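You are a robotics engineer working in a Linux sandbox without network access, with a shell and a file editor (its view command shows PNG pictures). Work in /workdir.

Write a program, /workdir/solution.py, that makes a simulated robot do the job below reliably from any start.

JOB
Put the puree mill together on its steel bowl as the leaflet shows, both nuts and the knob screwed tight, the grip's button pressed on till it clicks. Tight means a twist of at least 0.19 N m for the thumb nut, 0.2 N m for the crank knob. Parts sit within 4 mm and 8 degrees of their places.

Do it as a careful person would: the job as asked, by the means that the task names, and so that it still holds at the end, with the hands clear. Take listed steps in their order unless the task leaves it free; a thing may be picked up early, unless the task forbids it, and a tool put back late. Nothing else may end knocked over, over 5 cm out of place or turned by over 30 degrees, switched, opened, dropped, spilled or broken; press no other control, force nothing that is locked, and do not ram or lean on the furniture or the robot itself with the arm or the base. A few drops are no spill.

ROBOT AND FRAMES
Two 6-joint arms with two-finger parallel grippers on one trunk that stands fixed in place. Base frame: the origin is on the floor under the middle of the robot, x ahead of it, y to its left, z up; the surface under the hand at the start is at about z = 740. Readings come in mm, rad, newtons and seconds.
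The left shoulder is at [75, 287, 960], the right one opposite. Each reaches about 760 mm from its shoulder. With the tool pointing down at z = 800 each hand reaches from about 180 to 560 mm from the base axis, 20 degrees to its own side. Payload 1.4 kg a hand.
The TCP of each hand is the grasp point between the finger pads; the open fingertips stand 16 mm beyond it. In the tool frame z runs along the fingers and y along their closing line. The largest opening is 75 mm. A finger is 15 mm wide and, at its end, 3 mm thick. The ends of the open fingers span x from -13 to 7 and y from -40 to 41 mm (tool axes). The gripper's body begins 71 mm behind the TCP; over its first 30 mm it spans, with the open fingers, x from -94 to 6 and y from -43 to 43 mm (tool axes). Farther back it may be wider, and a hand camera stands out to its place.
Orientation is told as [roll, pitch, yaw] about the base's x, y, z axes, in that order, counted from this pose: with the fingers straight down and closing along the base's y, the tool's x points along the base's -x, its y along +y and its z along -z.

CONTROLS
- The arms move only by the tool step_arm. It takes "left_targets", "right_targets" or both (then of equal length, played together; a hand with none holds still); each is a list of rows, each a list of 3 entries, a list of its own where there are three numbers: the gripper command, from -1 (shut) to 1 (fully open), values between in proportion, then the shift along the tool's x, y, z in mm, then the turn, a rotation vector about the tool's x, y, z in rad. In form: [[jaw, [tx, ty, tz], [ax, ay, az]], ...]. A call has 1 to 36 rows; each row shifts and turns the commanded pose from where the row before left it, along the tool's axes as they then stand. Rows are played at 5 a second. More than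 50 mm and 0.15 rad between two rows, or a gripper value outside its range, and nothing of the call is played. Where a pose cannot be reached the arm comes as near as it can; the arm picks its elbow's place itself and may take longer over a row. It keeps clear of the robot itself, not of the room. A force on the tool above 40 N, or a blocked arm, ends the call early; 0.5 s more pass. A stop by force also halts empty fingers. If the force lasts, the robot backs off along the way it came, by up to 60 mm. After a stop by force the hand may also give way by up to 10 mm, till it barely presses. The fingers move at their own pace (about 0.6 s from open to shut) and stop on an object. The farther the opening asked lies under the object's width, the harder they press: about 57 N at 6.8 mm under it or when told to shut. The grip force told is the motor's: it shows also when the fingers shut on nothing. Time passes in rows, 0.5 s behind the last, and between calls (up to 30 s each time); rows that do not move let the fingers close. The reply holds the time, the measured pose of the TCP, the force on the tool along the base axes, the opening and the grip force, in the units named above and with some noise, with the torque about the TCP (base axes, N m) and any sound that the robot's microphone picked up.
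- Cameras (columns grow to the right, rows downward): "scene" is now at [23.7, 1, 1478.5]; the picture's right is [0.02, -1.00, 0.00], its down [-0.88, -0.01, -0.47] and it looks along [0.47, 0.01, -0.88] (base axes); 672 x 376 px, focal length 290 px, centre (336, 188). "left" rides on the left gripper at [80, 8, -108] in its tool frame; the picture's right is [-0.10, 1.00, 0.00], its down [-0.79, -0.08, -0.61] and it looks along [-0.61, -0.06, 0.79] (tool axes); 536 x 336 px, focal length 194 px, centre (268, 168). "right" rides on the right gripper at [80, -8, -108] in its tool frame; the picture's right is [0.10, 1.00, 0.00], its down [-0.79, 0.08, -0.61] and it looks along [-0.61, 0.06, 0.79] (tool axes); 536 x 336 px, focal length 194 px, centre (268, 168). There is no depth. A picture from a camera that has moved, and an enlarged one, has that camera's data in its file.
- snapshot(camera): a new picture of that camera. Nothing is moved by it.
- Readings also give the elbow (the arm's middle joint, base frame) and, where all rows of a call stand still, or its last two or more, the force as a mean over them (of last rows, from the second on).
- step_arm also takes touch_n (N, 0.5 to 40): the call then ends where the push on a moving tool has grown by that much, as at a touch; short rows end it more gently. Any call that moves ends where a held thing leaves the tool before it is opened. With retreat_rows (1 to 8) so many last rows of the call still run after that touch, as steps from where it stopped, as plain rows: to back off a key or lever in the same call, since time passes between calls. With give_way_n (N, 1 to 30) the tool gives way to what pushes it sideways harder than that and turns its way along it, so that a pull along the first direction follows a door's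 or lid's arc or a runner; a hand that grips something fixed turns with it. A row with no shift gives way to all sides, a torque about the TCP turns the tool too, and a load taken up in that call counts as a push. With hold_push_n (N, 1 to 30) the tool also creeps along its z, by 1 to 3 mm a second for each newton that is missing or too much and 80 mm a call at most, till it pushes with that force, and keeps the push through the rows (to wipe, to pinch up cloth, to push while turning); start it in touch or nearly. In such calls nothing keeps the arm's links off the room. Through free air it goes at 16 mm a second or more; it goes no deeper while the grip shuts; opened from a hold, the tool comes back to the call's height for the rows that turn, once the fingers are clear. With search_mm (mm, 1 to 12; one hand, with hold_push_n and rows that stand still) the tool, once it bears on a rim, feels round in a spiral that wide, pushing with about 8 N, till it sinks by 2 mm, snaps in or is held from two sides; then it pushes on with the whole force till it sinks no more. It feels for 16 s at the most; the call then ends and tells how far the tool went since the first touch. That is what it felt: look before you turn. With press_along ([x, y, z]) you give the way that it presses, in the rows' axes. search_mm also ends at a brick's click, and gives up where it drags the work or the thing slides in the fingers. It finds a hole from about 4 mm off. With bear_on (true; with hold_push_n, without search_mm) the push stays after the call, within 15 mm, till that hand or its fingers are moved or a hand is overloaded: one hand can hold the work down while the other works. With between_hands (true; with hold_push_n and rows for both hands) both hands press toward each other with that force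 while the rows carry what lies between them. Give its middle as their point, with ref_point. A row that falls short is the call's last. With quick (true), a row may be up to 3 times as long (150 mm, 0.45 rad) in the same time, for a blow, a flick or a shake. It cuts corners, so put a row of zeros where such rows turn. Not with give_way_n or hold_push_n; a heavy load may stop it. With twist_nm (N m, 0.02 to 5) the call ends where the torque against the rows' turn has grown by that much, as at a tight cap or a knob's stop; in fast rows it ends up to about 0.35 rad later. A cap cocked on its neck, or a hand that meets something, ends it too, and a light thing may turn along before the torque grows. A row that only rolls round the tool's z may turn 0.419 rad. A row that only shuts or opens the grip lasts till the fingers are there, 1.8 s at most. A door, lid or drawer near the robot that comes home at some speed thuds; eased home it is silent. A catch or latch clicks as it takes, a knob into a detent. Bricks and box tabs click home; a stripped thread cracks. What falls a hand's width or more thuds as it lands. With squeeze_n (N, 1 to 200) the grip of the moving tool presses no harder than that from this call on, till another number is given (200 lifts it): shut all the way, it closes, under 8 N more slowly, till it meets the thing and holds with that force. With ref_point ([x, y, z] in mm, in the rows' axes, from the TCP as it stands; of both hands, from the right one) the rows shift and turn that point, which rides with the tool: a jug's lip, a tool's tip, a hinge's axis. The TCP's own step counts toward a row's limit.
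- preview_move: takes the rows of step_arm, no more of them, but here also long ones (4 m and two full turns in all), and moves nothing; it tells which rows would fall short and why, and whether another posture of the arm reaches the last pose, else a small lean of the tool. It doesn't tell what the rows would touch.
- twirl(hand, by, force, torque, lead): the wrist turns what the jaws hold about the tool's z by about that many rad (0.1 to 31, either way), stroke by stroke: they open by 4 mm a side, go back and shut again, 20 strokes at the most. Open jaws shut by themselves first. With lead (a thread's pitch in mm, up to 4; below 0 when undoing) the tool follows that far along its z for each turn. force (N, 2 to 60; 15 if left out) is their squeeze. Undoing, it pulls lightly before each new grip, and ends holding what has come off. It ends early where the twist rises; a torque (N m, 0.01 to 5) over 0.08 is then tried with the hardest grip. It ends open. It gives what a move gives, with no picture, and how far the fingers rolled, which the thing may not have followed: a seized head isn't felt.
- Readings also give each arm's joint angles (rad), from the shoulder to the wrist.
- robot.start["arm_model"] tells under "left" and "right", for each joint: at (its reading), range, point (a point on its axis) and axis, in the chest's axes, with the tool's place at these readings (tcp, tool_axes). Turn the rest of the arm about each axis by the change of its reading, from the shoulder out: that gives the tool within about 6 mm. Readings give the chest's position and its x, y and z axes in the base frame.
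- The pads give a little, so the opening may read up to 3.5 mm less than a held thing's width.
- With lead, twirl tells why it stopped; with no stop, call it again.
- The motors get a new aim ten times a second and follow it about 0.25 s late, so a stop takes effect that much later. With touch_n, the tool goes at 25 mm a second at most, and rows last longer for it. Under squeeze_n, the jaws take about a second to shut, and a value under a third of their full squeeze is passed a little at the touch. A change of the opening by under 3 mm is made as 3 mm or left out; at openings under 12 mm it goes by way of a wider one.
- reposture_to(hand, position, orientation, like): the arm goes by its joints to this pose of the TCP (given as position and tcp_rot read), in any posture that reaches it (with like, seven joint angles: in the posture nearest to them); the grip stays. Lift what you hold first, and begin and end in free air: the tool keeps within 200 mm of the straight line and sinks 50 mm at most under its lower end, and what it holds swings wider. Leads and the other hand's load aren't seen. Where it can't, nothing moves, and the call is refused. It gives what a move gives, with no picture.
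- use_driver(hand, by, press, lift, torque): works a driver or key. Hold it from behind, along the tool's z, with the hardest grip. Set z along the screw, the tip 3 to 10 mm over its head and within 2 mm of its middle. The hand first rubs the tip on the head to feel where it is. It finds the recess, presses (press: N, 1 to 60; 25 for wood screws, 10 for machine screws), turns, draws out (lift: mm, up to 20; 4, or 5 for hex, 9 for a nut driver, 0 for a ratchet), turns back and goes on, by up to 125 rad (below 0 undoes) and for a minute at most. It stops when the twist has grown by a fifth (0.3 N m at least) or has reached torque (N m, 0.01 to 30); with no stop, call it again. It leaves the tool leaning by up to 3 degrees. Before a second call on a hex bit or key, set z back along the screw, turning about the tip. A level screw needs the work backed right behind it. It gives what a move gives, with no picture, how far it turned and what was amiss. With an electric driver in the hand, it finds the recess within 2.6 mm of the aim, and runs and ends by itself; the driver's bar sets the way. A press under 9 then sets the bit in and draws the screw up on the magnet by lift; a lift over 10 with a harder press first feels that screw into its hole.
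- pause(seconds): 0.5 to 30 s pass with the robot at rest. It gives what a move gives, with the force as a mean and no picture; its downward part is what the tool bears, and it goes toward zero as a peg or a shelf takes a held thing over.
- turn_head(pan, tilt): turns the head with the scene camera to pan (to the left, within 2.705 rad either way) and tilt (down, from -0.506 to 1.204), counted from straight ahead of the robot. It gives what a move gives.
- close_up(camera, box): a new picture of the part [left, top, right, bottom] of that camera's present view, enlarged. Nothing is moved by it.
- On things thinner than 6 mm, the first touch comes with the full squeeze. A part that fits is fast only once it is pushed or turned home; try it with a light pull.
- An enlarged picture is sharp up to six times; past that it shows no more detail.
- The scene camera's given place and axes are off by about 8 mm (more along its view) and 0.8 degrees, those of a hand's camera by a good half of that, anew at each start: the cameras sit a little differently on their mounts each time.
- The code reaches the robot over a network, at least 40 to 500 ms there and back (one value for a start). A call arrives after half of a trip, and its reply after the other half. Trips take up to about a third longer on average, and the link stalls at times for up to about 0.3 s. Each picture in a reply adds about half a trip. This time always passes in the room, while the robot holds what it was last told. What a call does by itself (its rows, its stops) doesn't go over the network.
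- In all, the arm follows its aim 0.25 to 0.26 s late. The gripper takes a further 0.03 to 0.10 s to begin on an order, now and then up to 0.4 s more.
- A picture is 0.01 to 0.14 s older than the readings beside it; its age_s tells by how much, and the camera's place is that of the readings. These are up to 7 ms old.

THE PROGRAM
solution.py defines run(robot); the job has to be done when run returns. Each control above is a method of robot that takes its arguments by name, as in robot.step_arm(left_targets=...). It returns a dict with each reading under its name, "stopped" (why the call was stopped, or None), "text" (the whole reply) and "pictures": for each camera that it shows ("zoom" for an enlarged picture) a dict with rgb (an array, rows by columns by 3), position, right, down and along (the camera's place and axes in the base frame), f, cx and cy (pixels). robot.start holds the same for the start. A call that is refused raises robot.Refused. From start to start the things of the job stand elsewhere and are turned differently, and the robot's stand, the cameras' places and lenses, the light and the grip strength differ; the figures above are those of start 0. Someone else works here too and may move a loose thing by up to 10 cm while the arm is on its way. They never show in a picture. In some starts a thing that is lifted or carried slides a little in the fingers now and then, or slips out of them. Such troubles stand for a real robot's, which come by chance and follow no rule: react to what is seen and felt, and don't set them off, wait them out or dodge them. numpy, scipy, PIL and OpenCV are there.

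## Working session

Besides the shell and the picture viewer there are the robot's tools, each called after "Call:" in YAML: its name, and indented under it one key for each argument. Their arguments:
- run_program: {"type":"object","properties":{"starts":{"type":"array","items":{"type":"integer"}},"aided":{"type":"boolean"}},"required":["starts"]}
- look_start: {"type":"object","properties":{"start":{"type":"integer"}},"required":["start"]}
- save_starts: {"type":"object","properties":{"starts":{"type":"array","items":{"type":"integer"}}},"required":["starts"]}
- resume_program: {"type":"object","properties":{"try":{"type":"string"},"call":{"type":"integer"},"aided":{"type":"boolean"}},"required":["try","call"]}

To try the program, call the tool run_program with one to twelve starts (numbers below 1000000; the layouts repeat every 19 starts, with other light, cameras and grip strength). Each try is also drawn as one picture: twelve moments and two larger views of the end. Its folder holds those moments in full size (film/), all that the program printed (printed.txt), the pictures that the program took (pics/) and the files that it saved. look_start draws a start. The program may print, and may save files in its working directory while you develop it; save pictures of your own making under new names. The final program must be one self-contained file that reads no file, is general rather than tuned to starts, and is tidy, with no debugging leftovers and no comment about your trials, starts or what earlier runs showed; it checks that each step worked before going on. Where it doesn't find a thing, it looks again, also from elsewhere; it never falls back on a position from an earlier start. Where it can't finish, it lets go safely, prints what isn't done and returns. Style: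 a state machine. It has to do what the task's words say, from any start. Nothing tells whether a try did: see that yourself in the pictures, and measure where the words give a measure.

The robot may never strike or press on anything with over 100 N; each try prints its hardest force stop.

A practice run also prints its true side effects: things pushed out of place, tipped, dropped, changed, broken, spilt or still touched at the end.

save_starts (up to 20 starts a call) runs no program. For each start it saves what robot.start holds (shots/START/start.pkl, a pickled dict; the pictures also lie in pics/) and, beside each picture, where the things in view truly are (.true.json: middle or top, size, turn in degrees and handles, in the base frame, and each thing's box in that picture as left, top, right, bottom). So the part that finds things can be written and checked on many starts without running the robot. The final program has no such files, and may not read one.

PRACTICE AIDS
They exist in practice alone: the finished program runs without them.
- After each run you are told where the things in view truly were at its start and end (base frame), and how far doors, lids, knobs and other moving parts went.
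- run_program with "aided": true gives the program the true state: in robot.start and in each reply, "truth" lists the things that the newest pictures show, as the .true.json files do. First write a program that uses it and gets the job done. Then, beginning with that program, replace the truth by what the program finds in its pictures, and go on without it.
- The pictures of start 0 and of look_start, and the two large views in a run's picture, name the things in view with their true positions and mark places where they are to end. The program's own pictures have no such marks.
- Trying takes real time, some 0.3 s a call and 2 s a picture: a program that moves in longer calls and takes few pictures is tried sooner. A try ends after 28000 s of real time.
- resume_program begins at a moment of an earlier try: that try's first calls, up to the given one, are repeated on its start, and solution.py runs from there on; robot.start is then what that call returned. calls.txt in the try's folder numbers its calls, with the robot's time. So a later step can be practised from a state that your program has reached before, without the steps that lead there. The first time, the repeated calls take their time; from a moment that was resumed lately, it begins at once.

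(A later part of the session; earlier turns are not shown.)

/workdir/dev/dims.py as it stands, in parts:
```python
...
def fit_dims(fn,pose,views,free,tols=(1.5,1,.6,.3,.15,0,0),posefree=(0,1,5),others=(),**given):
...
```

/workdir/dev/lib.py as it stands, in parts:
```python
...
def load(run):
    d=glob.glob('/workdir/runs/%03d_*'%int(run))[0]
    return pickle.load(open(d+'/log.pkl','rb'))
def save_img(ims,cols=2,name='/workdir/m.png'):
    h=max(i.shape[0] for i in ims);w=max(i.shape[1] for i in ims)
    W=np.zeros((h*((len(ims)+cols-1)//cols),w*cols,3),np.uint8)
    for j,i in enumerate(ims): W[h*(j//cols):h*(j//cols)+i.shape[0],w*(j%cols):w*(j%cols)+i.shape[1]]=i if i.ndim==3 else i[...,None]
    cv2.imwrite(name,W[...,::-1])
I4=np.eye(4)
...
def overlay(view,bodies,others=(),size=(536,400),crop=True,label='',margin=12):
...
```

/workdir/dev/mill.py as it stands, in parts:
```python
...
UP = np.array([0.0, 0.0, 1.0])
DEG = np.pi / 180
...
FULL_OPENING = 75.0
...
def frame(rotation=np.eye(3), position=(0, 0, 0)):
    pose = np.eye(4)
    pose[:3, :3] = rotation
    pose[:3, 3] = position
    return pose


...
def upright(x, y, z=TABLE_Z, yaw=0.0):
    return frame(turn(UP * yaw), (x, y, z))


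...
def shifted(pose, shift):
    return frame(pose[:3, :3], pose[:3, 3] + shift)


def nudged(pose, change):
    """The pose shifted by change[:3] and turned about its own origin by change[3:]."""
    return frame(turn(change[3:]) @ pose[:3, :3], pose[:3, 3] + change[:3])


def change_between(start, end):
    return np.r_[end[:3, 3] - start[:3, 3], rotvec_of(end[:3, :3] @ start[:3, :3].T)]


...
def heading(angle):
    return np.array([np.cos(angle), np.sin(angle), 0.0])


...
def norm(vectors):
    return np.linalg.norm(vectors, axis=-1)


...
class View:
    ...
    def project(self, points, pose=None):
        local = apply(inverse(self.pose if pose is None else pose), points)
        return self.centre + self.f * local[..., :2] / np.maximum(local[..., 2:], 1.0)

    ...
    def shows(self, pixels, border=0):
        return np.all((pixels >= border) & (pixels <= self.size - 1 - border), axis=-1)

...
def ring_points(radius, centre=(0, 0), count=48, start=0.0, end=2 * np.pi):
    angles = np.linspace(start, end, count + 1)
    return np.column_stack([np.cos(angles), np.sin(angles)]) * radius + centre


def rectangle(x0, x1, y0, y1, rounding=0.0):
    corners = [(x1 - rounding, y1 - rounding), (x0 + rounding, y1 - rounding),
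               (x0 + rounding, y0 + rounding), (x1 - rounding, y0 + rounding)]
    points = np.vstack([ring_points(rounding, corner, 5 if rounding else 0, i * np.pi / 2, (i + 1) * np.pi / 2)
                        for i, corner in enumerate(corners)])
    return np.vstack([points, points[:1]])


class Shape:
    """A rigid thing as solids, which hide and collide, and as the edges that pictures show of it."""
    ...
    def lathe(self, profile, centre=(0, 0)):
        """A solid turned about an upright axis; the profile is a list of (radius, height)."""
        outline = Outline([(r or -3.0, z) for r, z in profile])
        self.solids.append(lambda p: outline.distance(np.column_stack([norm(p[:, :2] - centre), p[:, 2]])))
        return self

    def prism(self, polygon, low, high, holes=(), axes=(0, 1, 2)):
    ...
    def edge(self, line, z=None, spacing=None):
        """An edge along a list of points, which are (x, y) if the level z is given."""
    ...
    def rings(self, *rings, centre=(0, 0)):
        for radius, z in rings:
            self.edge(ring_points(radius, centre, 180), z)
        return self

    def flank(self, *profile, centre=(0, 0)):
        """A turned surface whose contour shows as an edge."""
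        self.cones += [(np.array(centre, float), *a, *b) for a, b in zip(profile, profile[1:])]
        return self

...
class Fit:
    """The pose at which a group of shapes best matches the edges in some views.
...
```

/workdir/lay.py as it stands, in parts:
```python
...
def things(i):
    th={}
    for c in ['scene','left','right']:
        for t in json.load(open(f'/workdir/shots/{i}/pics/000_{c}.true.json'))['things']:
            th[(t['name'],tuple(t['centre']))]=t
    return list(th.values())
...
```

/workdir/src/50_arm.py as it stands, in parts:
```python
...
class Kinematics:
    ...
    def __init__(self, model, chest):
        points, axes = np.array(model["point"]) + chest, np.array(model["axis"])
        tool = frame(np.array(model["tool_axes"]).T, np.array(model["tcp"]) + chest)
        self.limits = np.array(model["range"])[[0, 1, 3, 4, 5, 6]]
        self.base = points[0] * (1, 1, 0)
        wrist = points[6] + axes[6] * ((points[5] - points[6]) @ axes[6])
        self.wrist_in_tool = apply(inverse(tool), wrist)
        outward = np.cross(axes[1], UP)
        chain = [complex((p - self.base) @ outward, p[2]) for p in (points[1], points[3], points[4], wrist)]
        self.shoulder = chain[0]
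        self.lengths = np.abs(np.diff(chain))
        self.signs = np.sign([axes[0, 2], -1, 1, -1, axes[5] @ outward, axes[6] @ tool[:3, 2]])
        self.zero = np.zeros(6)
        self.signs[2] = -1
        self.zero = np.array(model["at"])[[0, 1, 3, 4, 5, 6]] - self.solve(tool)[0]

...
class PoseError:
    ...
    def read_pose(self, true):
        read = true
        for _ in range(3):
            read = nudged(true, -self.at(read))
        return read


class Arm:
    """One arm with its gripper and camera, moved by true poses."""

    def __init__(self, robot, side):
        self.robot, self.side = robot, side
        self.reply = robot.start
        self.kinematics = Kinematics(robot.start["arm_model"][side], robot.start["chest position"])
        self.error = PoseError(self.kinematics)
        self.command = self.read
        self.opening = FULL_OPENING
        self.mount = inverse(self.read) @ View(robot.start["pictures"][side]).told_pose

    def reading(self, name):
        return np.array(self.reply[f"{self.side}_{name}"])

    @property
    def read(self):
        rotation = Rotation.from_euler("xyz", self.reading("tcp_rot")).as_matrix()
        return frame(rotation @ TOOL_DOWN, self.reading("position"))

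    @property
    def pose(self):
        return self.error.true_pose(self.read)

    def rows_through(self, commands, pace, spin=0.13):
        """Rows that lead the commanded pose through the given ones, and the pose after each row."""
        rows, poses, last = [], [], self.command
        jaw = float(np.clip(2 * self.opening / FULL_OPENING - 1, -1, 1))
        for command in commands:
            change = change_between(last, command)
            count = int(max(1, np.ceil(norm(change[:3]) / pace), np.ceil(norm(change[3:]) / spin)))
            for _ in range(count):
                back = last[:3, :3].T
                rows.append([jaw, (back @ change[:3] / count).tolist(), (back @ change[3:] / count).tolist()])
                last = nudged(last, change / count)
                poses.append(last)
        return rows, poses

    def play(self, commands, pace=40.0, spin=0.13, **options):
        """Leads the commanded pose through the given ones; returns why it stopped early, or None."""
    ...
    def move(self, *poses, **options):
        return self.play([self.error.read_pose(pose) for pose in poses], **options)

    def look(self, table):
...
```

View /workdir/m.png

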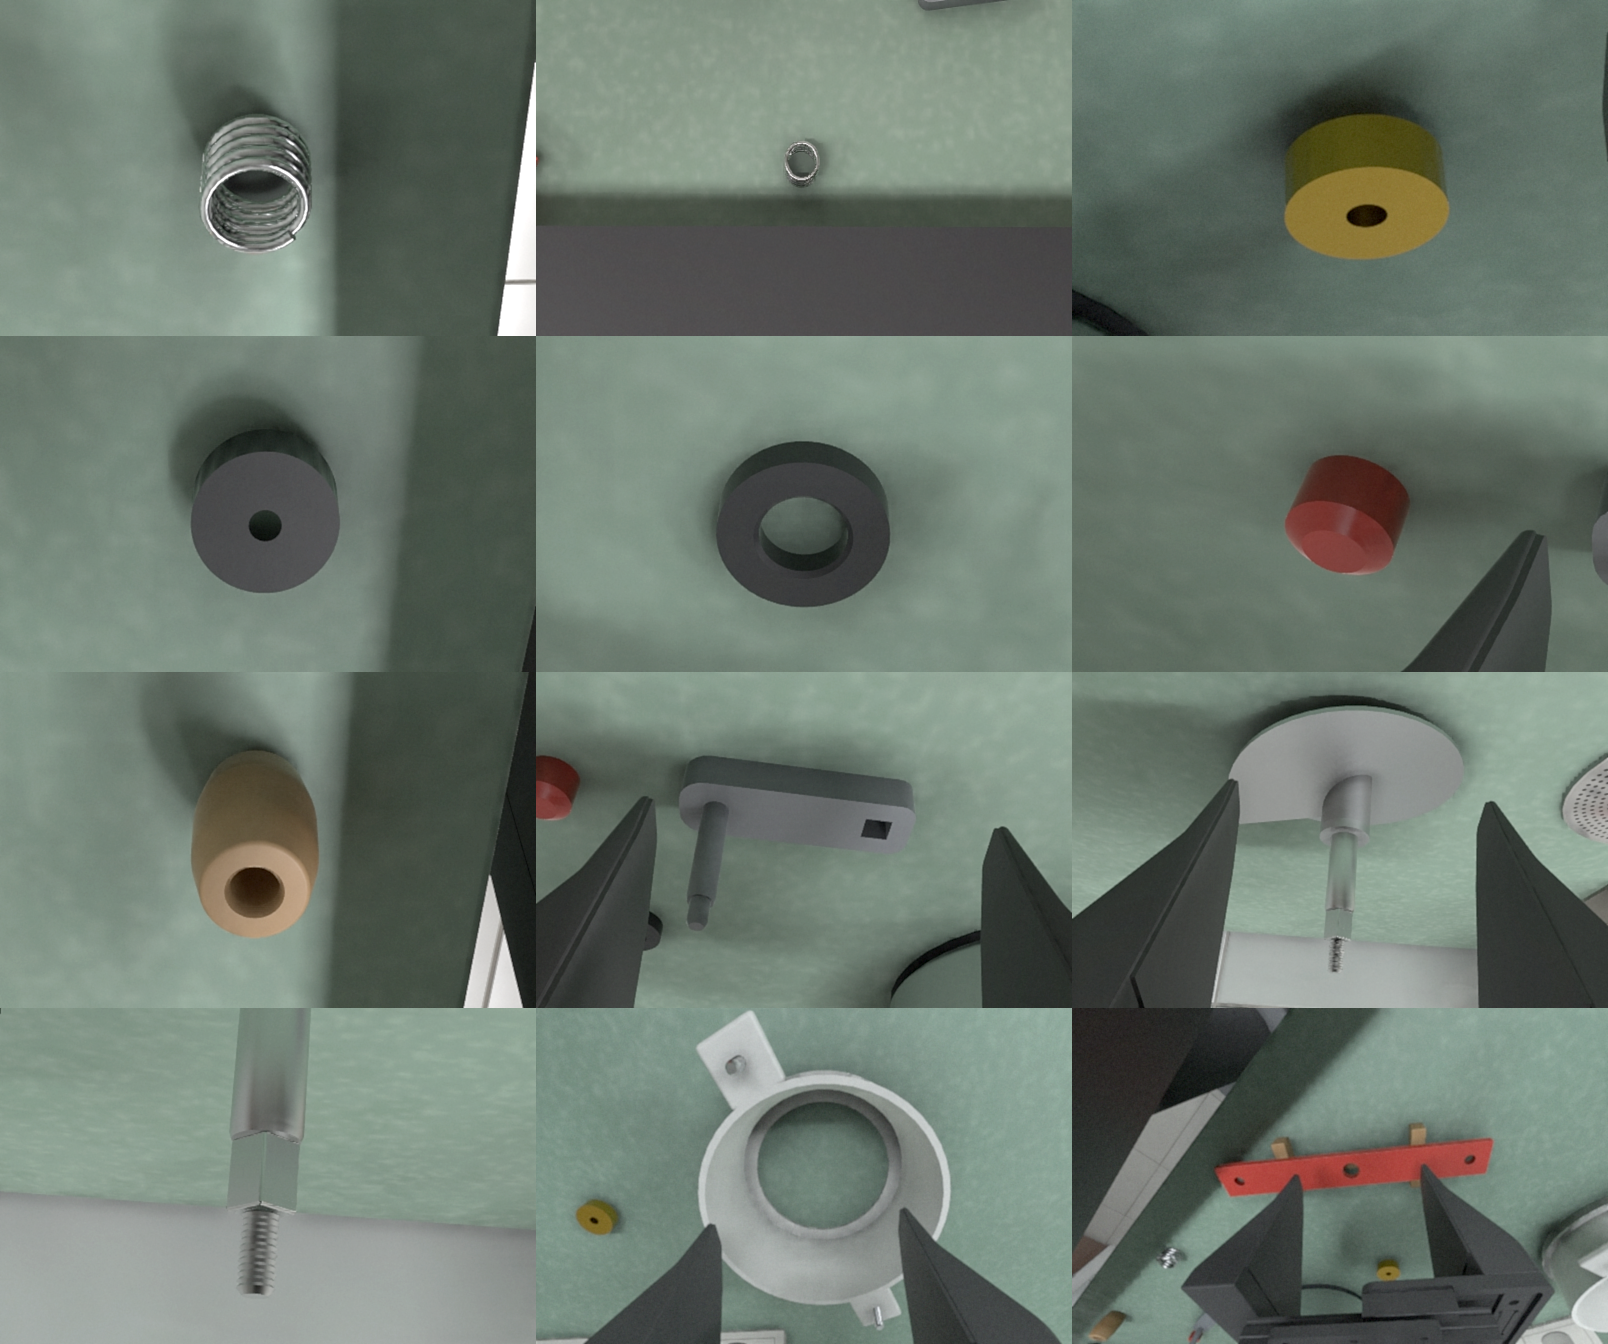

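```bash
cd /workdir && cat > src/35_parts.py <<'E'
# ---------------------------------------------------------------- the mill's parts

STUD_X, PIN_X, REST_HEIGHT = 86.0, 50.0, 14.0


def washer_shape(radius, bore, height):
    shape = Shape().lathe([(bore, 0), (radius, 0), (radius, height), (bore, height)])
    return shape.rings((radius, height), (radius, 0), (bore, height), (bore, 0)).flank((radius, 0), (radius, height))


def bowl_shape():
    shape = Shape().lathe([(0, 0), (66, 0), (66, 74), (63, 74), (63, 6), (0, 6)])
    return shape.rings((66, 74), (63, 74), (66, 3), (66, 0)).flank((66, 3), (66, 74))


def hopper_shape():
    shape = Shape().lathe([(47.8, 0), (59, 0), (61.6, 14.1), (67.1, 14.1), (67.1, 16.3), (62, 16.3), (72, 66),
                           (68.35, 66), (56.9, 3.1), (47.8, 3.1)])
    shape.rings((72, 66), (68.35, 66), (47.8, 3.1), (56.9, 3.1), (67.1, 14.1), (67.1, 16.3), (59, 0))
    for side in (1, -1):
        stud = (side * STUD_X, 0)
        shape.prism(side * rectangle(70, 100, -14.8, 14.8), 59, 65)
        shape.edge(side * np.array([(73, 14.8), (100, 14.8), (100, -14.8), (73, -14.8)]), 65)
        shape.lathe([(0, 65), (2.7, 65), (2.7, 84.2), (0, 84.2)], stud)
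        shape.flank((2.7, 66), (2.7, 83.5), centre=stud).rings((2.25, 84.2), centre=stud)
    return shape.flank((62, 16.3), (72, 66))


def disc_shape():
    shape = Shape().lathe([(0, 0), (56, 0), (56, 3), (6.1, 3), (6.1, 31), (4, 35), (0, 35)])
    return shape.rings((56, 3), (56, 0), (4, 35)).flank((6.1, 3), (6.1, 31), (4, 35))


def paddle_shape():
    sweep, square = 330 * DEG, rectangle(-3.85, 3.85, -3.85, 3.85)

    def rise(angles):
        return 1.4 + 24.6 * (angles / sweep) ** 2

    def blade(points):
        angles, radii = np.arctan2(points[:, 1], points[:, 0]) % (2 * np.pi), norm(points[:, :2])
        return np.max([radii - 53, np.abs(points[:, 2] + 0.8 - rise(angles)) - 0.8,
                       radii * np.minimum(angles - sweep, 2 * np.pi - angles)], axis=0)

    shape = Shape().lathe([(6.5, 0), (11, 0), (11, 37.8), (5.9, 37.8), (5.9, 71.5), (2.6, 71.5), (2.6, 95.9),
                           (0, 95.9), (0, 34), (6.5, 34)]).prism(square, 71.5, 82.8)
    shape.solids.append(blade)
    shape.rings((11, 37.8), (5.9, 37.8), (2.25, 95.9)).edge(square, 82.8).edge(square, 71.5)
    shape.flank((11, 26), (11, 37.8)).flank((5.9, 37.8), (5.9, 71.5)).flank((2.7, 83), (2.7, 95))
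    for corner in square[:4]:
        shape.edge([(*corner, 71.5), (*corner, 82.8)])
    for angle in (0, sweep):
        shape.edge([18 * heading(angle)[:2], 53 * heading(angle)[:2]], rise(angle))
    return shape.edge(ring_points(53, count=180, end=sweep), rise(np.linspace(0, sweep, 181)))


def spring_shape():
    shape = Shape().lathe([(7.5, 0), (9.1, 0), (9.1, 13.2), (7.5, 13.2)])
    return shape.rings((9.2, 13.0), (7.4, 13.0), (9.2, 1.2)).flank((9.2, 1.2), (9.2, 13.0))


def bar_shape():
    outline = rectangle(-100, 100, -13, 13)
    holes = [ring_points(3.75, (STUD_X, 0)), ring_points(3.75, (-STUD_X, 0)), ring_points(6.45)]
    shape = Shape().prism(outline, 0, 6, holes)
    for line in (outline, *holes):
        shape.edge(line, 6).edge(line, 0)
    return shape


def rest_shape():
    shape = Shape().prism(rectangle(-50, 50, -6, 6), 0, 8)
    for x in (-50, 50):
        outline = rectangle(x - 5, x + 5, -24, 24)
        shape.prism(outline, 0, REST_HEIGHT).edge(outline, REST_HEIGHT)
    return shape


def crank_shape():
    outline, square, pin = rectangle(-11.5, 61, -11, 11, 7.7), rectangle(-4.15, 4.15, -4.15, 4.15), (PIN_X, 0)
    shape = Shape().prism(outline, 0, 12, [square]).edge(outline, 12).edge(outline, 0).edge(square, 12)
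    shape.lathe([(0, 12), (3.95, 12), (3.95, 46.3), (2.75, 46.3), (2.75, 54.4), (0, 54.4)], pin)
    shape.flank((3.95, 12), (3.95, 46.3), centre=pin).flank((2.75, 46.3), (2.75, 53.4), centre=pin)
    return shape.rings((3.95, 12), (3.5, 46.3), (2.2, 54.4), centre=pin)


def grip_shape():
    barrel = [(9.9, 0), (11.5, 8.5), (12.1, 17), (11.5, 25.5), (9.9, 33)]
    return Shape().lathe([(5.35, 0), *barrel, (5.35, 34)]).rings((9.9, 33), (9.9, 1), (5.35, 34)).flank(*barrel)


def button_shape():
    profile = [(8.45, 0), (8.45, 11), (5, 14)]
    return Shape().lathe([(3, 0), *profile, (0, 14), (0, 9), (3, 9)]).rings(*profile).flank(*profile)


class Part:
    """A thing on the table.

    width is what the fingers span on it and tip_z how far down they reach; period is the turn about its
    axis after which it looks the same, or 0 if it is round.
    """

    def __init__(self, name, shape, width=0.0, tip_z=0.0, period=0.0):
        self.name, self.shape, self.width, self.tip_z, self.period = name, shape, width, tip_z, period
        self.radius, self.height = norm(shape.points[:, :2]).max(), shape.points[:, 2].max()
        self.pose = None

    @property
    def body(self):
        return self.shape, self.pose


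def make_parts():
    parts = [Part("bowl", bowl_shape(), 4, 44), Part("hopper", hopper_shape(), 4, 43, np.pi),
             Part("disc", disc_shape(), 12, 12), Part("paddle", paddle_shape(), 12, 46, 2 * np.pi),
             Part("spring", spring_shape(), 18, 3), Part("collar", washer_shape(13, 6.9, 6), 26, 1.3),
             Part("bar", bar_shape(), 26, -3, np.pi), Part("rest", rest_shape(), period=np.pi),
             Part("first nut", washer_shape(13, 3.2, 14), 26, 4), Part("second nut", washer_shape(13, 3.2, 14), 26, 4),
             Part("crank", crank_shape(), 22, 2.5, 2 * np.pi), Part("knob", washer_shape(15, 3.3, 14), 30, 4),
             Part("grip", grip_shape(), 24, 8), Part("button", button_shape(), 17, 3)]
    return {part.name: part for part in parts}


# ---------------------------------------------------------------- the gripper

TIP_Z = 16.0
FINGER_LEVELS = [-70, -52, -46, -32, -24, -18, -11.3, -4, TIP_Z]
FINGER_BACKS = [-96, -96, -80, -53, -42.5, -36, -29.3, -22.35, -6.2]
FINGER_DEPTHS = [33, 33, 30, 16.3, 12.8, 10.3, 7.5, 6.1, 2.4]


def finger_shape():
    """One finger, its pad in the plane y = 0."""

    def distance(points):
        x, y, z = points.T
        return np.max([x - 6, 0.75 * (np.interp(z, FINGER_LEVELS, FINGER_BACKS) - x), -y,
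                       0.9 * (y - np.interp(z, FINGER_LEVELS, FINGER_DEPTHS)), z - TIP_Z, -70 - z], axis=0)

    shape = Shape().edge([(6, 2.6, 15), (6, 7.5, -11.3), (6, 10.3, -18), (6, 16.3, -32)], spacing=0.7)
    shape.edge([(5.6, 0.4, 15.6), (5.6, 2.2, 15.6)], spacing=0.25)
    shape.edge([(4.5, 0, 16), (-6.2, 0.08, 16), (-22.35, 0.2, -4), (-42.5, 1.9, -24)], spacing=0.9)
    shape.solids.append(distance)
    return shape


FINGER = finger_shape()
PALM = Shape().prism(rectangle(-96, 6, -46, 46), -88, -59).lathe([(0, -200), (29, -200), (29, -88), (0, -88)], (-44, 0))


def fingers_at(opening):
    return [(FINGER, frame(np.diag([1, side, 1]), (0, side * opening / 2, 0))) for side in (1, -1)]


def hand_balls(opening):
    """The hand with its camera as rows of x, y, z and radius in the tool's frame."""
    balls = [(x, y, -74, 17) for x in (-82, -57, -32, -7) for y in (-32, -11, 11, 32)]
    balls += [(-44, 0, z, 36) for z in (-110, -140, -170)] + [(x, 0, -119, 14) for x in (10, 35, 60)] + [(88, 0, -119, 28)]
    for z in (16, 12, 7, 1, -5, -12, -20, -28, -36, -44, -52, -64):
        back, depth = np.interp(z, FINGER_LEVELS, FINGER_BACKS), np.interp(z, FINGER_LEVELS, FINGER_DEPTHS)
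        balls += [(x, side * (opening / 2 + y), z, (TIP_Z - z) / 16)
                  for x in np.linspace(back, 6, int((6 - back) / 11) + 2) for y in (0, depth) for side in (1, -1)]
    return np.array(balls, float)


E
python3 - <<'E'
import re
s=open('/workdir/src/50_arm.py').read()
s=s.replace("np.sign([axes[0, 2], -1, 1, -1,","np.sign([axes[0, 2], -1, -1, -1,").replace("        self.signs[2] = -1\n","")
s=s.replace('''        self.opening = FULL_OPENING
        self.mount''','''        self.opening = FULL_OPENING
        self.sag = np.zeros(6)
        self.held = self.hold = None
        self.mount''')
s=s.replace('''    def rows_through(self''','''    @property
    def bodies(self):
        pose = self.pose
        return [(PALM, pose)] + [(shape, pose @ place) for shape, place in fingers_at(self.reading("gripper_width"))]

    def command_for(self, pose):
        return nudged(self.error.read_pose(pose), -self.sag)

    def rows_through(self''')
s=s.replace("return self.play([self.error.read_pose(pose) for pose in poses], **options)\n",'''return self.play([self.command_for(pose) for pose in poses], **options)

    def shake_to(self, *poses, **options):
        """Ends a move with a fading tremble, which frees the joints from their friction."""
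        commands = [self.command_for(pose) for pose in poses]
        return self.play(commands + [shifted(commands[-1], (4 - row / 4) * tremble(row)) for row in range(17)], **options)

    def note_sag(self):
        self.sag = change_between(self.command, self.read)
''')
s=s.replace('''class Arm:''','''def tremble(row):
    return heading(1.5 * row) + 1.3 * np.sin(1.5 * row + 1) * UP


class Arm:''')
open('/workdir/src/50_arm.py','w').write(s)
E
cd dev && cat > t11.py <<'E'
from lib import *
V=pickle.load(open('../runs/004_start0/views.pkl','rb'))
import sys; sys.path.insert(0,'..')
from lay import things
t0=time.time();parts=make_parts();print(time.time()-t0)
NAMES={'mill bowl':'bowl','mill hopper':'hopper','sieve disc':'disc','mill paddle':'paddle','mill spring':'spring','thrust collar':'collar','cross bar':'bar','mill crank':'crank','wooden grip':'grip','thumb nut':'first nut','crank knob':'knob','grip button':'button','bar rest':'rest'}
ims=[]
done=set()
for t in things(0):
    if t['name'] in done or t['name']=='bar rest': continue
    done.add(t['name'])
    p=parts[NAMES[t['name']]]
    g=upright(*t['centre'][:2],t['foot_top_z'][0],t['yaw']*DEG)
    if p.name=='crank': g=g@frame(position=(-25,0,0))
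    vs=[v for n,v in V if n==t['name']]
    t0=time.time()
    f=Fit([(p.shape,I4)],g,vs[:1],[8,8,.01,0,0,.05*(p.period>0)],reach=15)
    fz=Fit([(p.shape,I4)],f.pose,vs[:1],[8,8,10,0,0,.05*(p.period>0)])
    t1=time.time()
    f2=Fit([(p.shape,I4)],f.pose,vs[1:2],[3,3,.01,0,0,.05*(p.period>0)],reach=6)
    print(p.name,f.pose[:3,3]-g[:3,3],round(f.score,2),'z',round(fz.change[2],1),np.sqrt(fz.covariance[2,2]).round(2),'hand',f2.pose[:3,3]-f.pose[:3,3],round(f2.change[5]/DEG,1),round(f2.score,2),round(t1-t0,2),round(time.time()-t1,2))
    ims.append(overlay(vs[1],[(p.shape,f2.pose)],size=(400,300)))
save_img(ims,4)
E
python3 t11.py
```

```text
0.01927781105041504
bowl [3.08 1.45 0.  ] 0.31 z 4.6 0.38 hand [ 1.44 -1.04  0.  ] 0.0 0.18 0.22 0.15
hopper [3.67 3.55 0.  ] 0.58 z 4.8 0.33 hand [-0.53 -0.12  0.  ] 0.0 0.53 0.3 0.18
disc [4.15 0.27 0.  ] 0.64 z 4.2 0.8 hand [-0.17 -0.09  0.  ] 0.0 0.54 0.17 0.11
paddle [ 4.08 -0.82  0.  ] 0.54 z 3.8 0.92 hand [ 0.48 -0.    0.  ] 0.2 0.54 0.22 0.13
spring [2.29 1.6  0.  ] 0.51 z -16.7 4.02 hand [-0.02  0.04  0.  ] -0.0 0.51 0.18 0.1
collar [2.64 0.6  0.  ] 0.79 z 2.8 2.94 hand [0.12 0.04 0.  ] -0.0 0.48 0.17 0.12
bar [3.01 2.94 0.  ] 0.73 z 4.4 0.66 hand [-0.11  0.15  0.  ] -0.1 0.73 0.21 0.12
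crank [ 2.41 -0.2   0.  ] 0.6 z 4.1 1.67 hand [ 0.17 -0.    0.  ] 0.0 0.71 0.2 0.11
grip [2.32 0.04 0.  ] 0.79 z 8.4 2.4 hand [-0.07  0.4   0.  ] -0.0 0.42 0.17 0.12
first nut [0. 0. 0.] 0.0 z 0.0 10.0 hand [3.14 2.07 0.  ] 0.0 0.57 0.0 0.12
knob [ 1.2 -0.3  0. ] 0.68 z 2.3 2.38 hand [0.03 0.05 0.  ] 0.0 0.67 0.17 0.32
button [2.86 0.13 0.  ] 0.8 z 0.6 3.67 hand [ 0.17 -0.15  0.  ] -0.0 0.47 0.17 0.13
```

View /workdir/m.png

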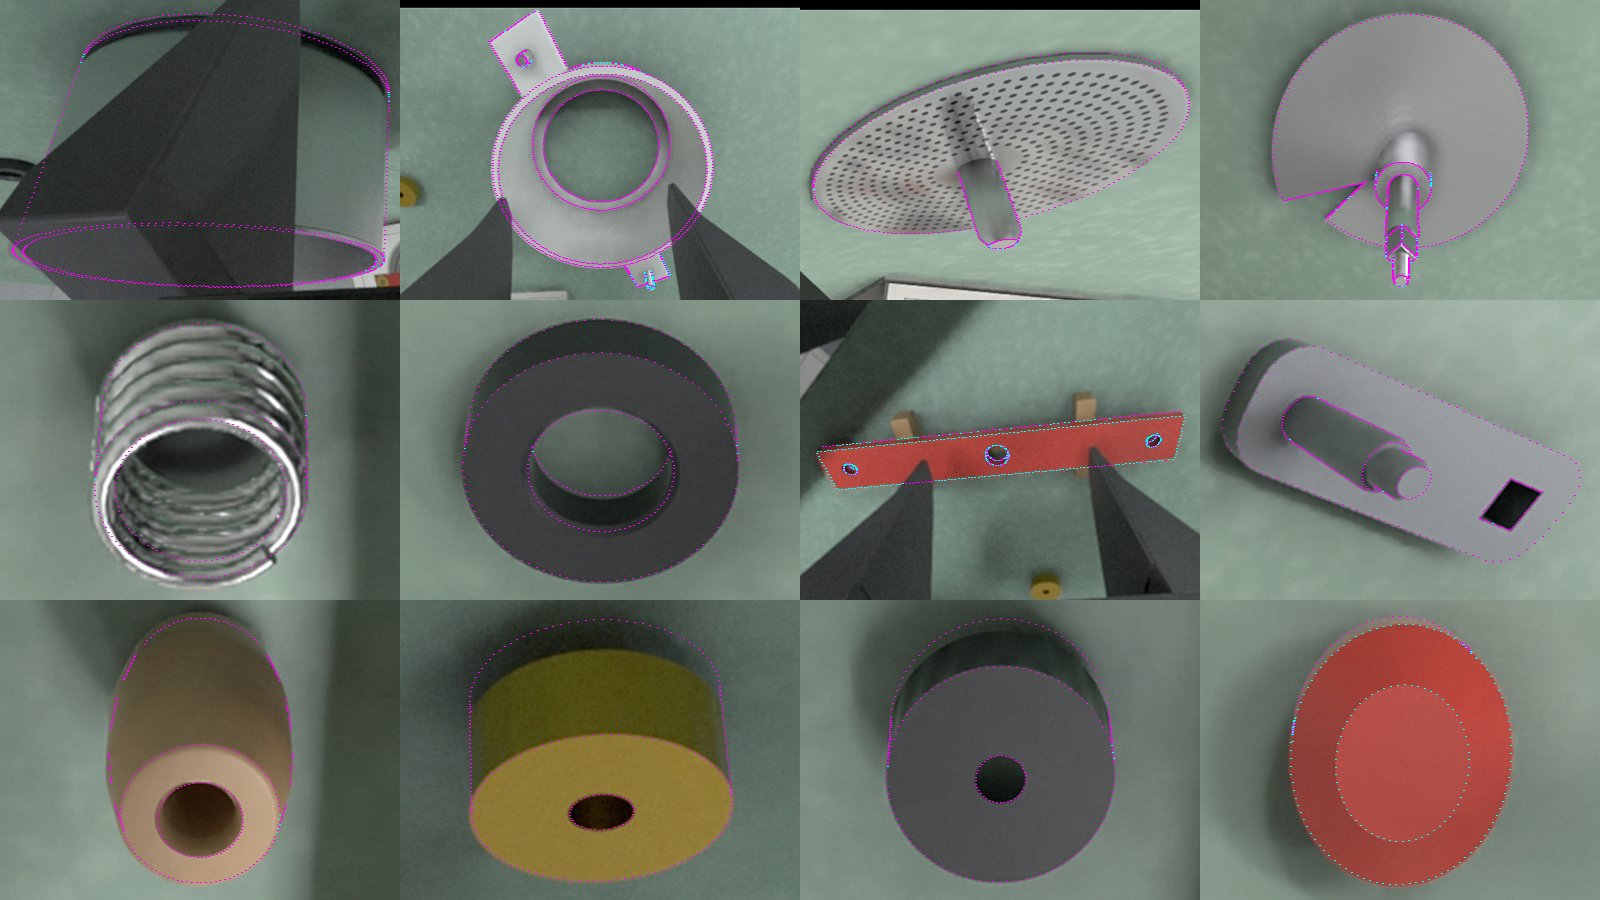

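```bash
cd /workdir/dev && cat > t11.py <<'E'
from dims import *
V=pickle.load(open('../runs/004_start0/views.pkl','rb'))
def nut(r=13,ri=3.2,h=14,z0=4):
    return Shape().lathe([(ri,z0),(r,z0),(r,h),(ri,h)]).rings((r,h),(r,z0),(ri,h)).flank((r,z0),(r,h))
fit_dims(nut,upright(390.1,149),[V[30][1]],['r','ri','z0'])
fit_dims(nut,upright(234.2,-377.3),[V[55][1]],['r','ri','z0'],r=15,z0=3)
ims=[]
V+=pickle.load(open('../runs/005_start0/views.pkl','rb'))
for p in ([390,149,747],[234,-377,747],[517,174,747]):
    for n,v in V:
        d=v.pose[:3,3]-p; s=v.f/(-d@v.pose[:3,2])
        if v.shows(v.project(p),10) and s>1.5 and d[2]/norm(d)<.6:
            print(n[0],s,d[2]/norm(d)); ims.append(side(v,[p[0],p[1],740],(-20,20),(-10,25),8,gain=1.8))
save_img(ims,4)
E
python3 t11.py
```

```text
nut [390.15 149.03 740.  ] 3.2 score 0.82 r=13.11(0.04) ri=3.24(0.07) z0=3.82(0.10)
nut [ 234.25 -377.26  740.  ] 3.7 score 0.83 r=15.09(0.03) ri=3.32(0.05) z0=3.87(0.23)
t 6.129016219051694 0.5823444582417708
m 2.3205180594611687 0.2984147098133772
```

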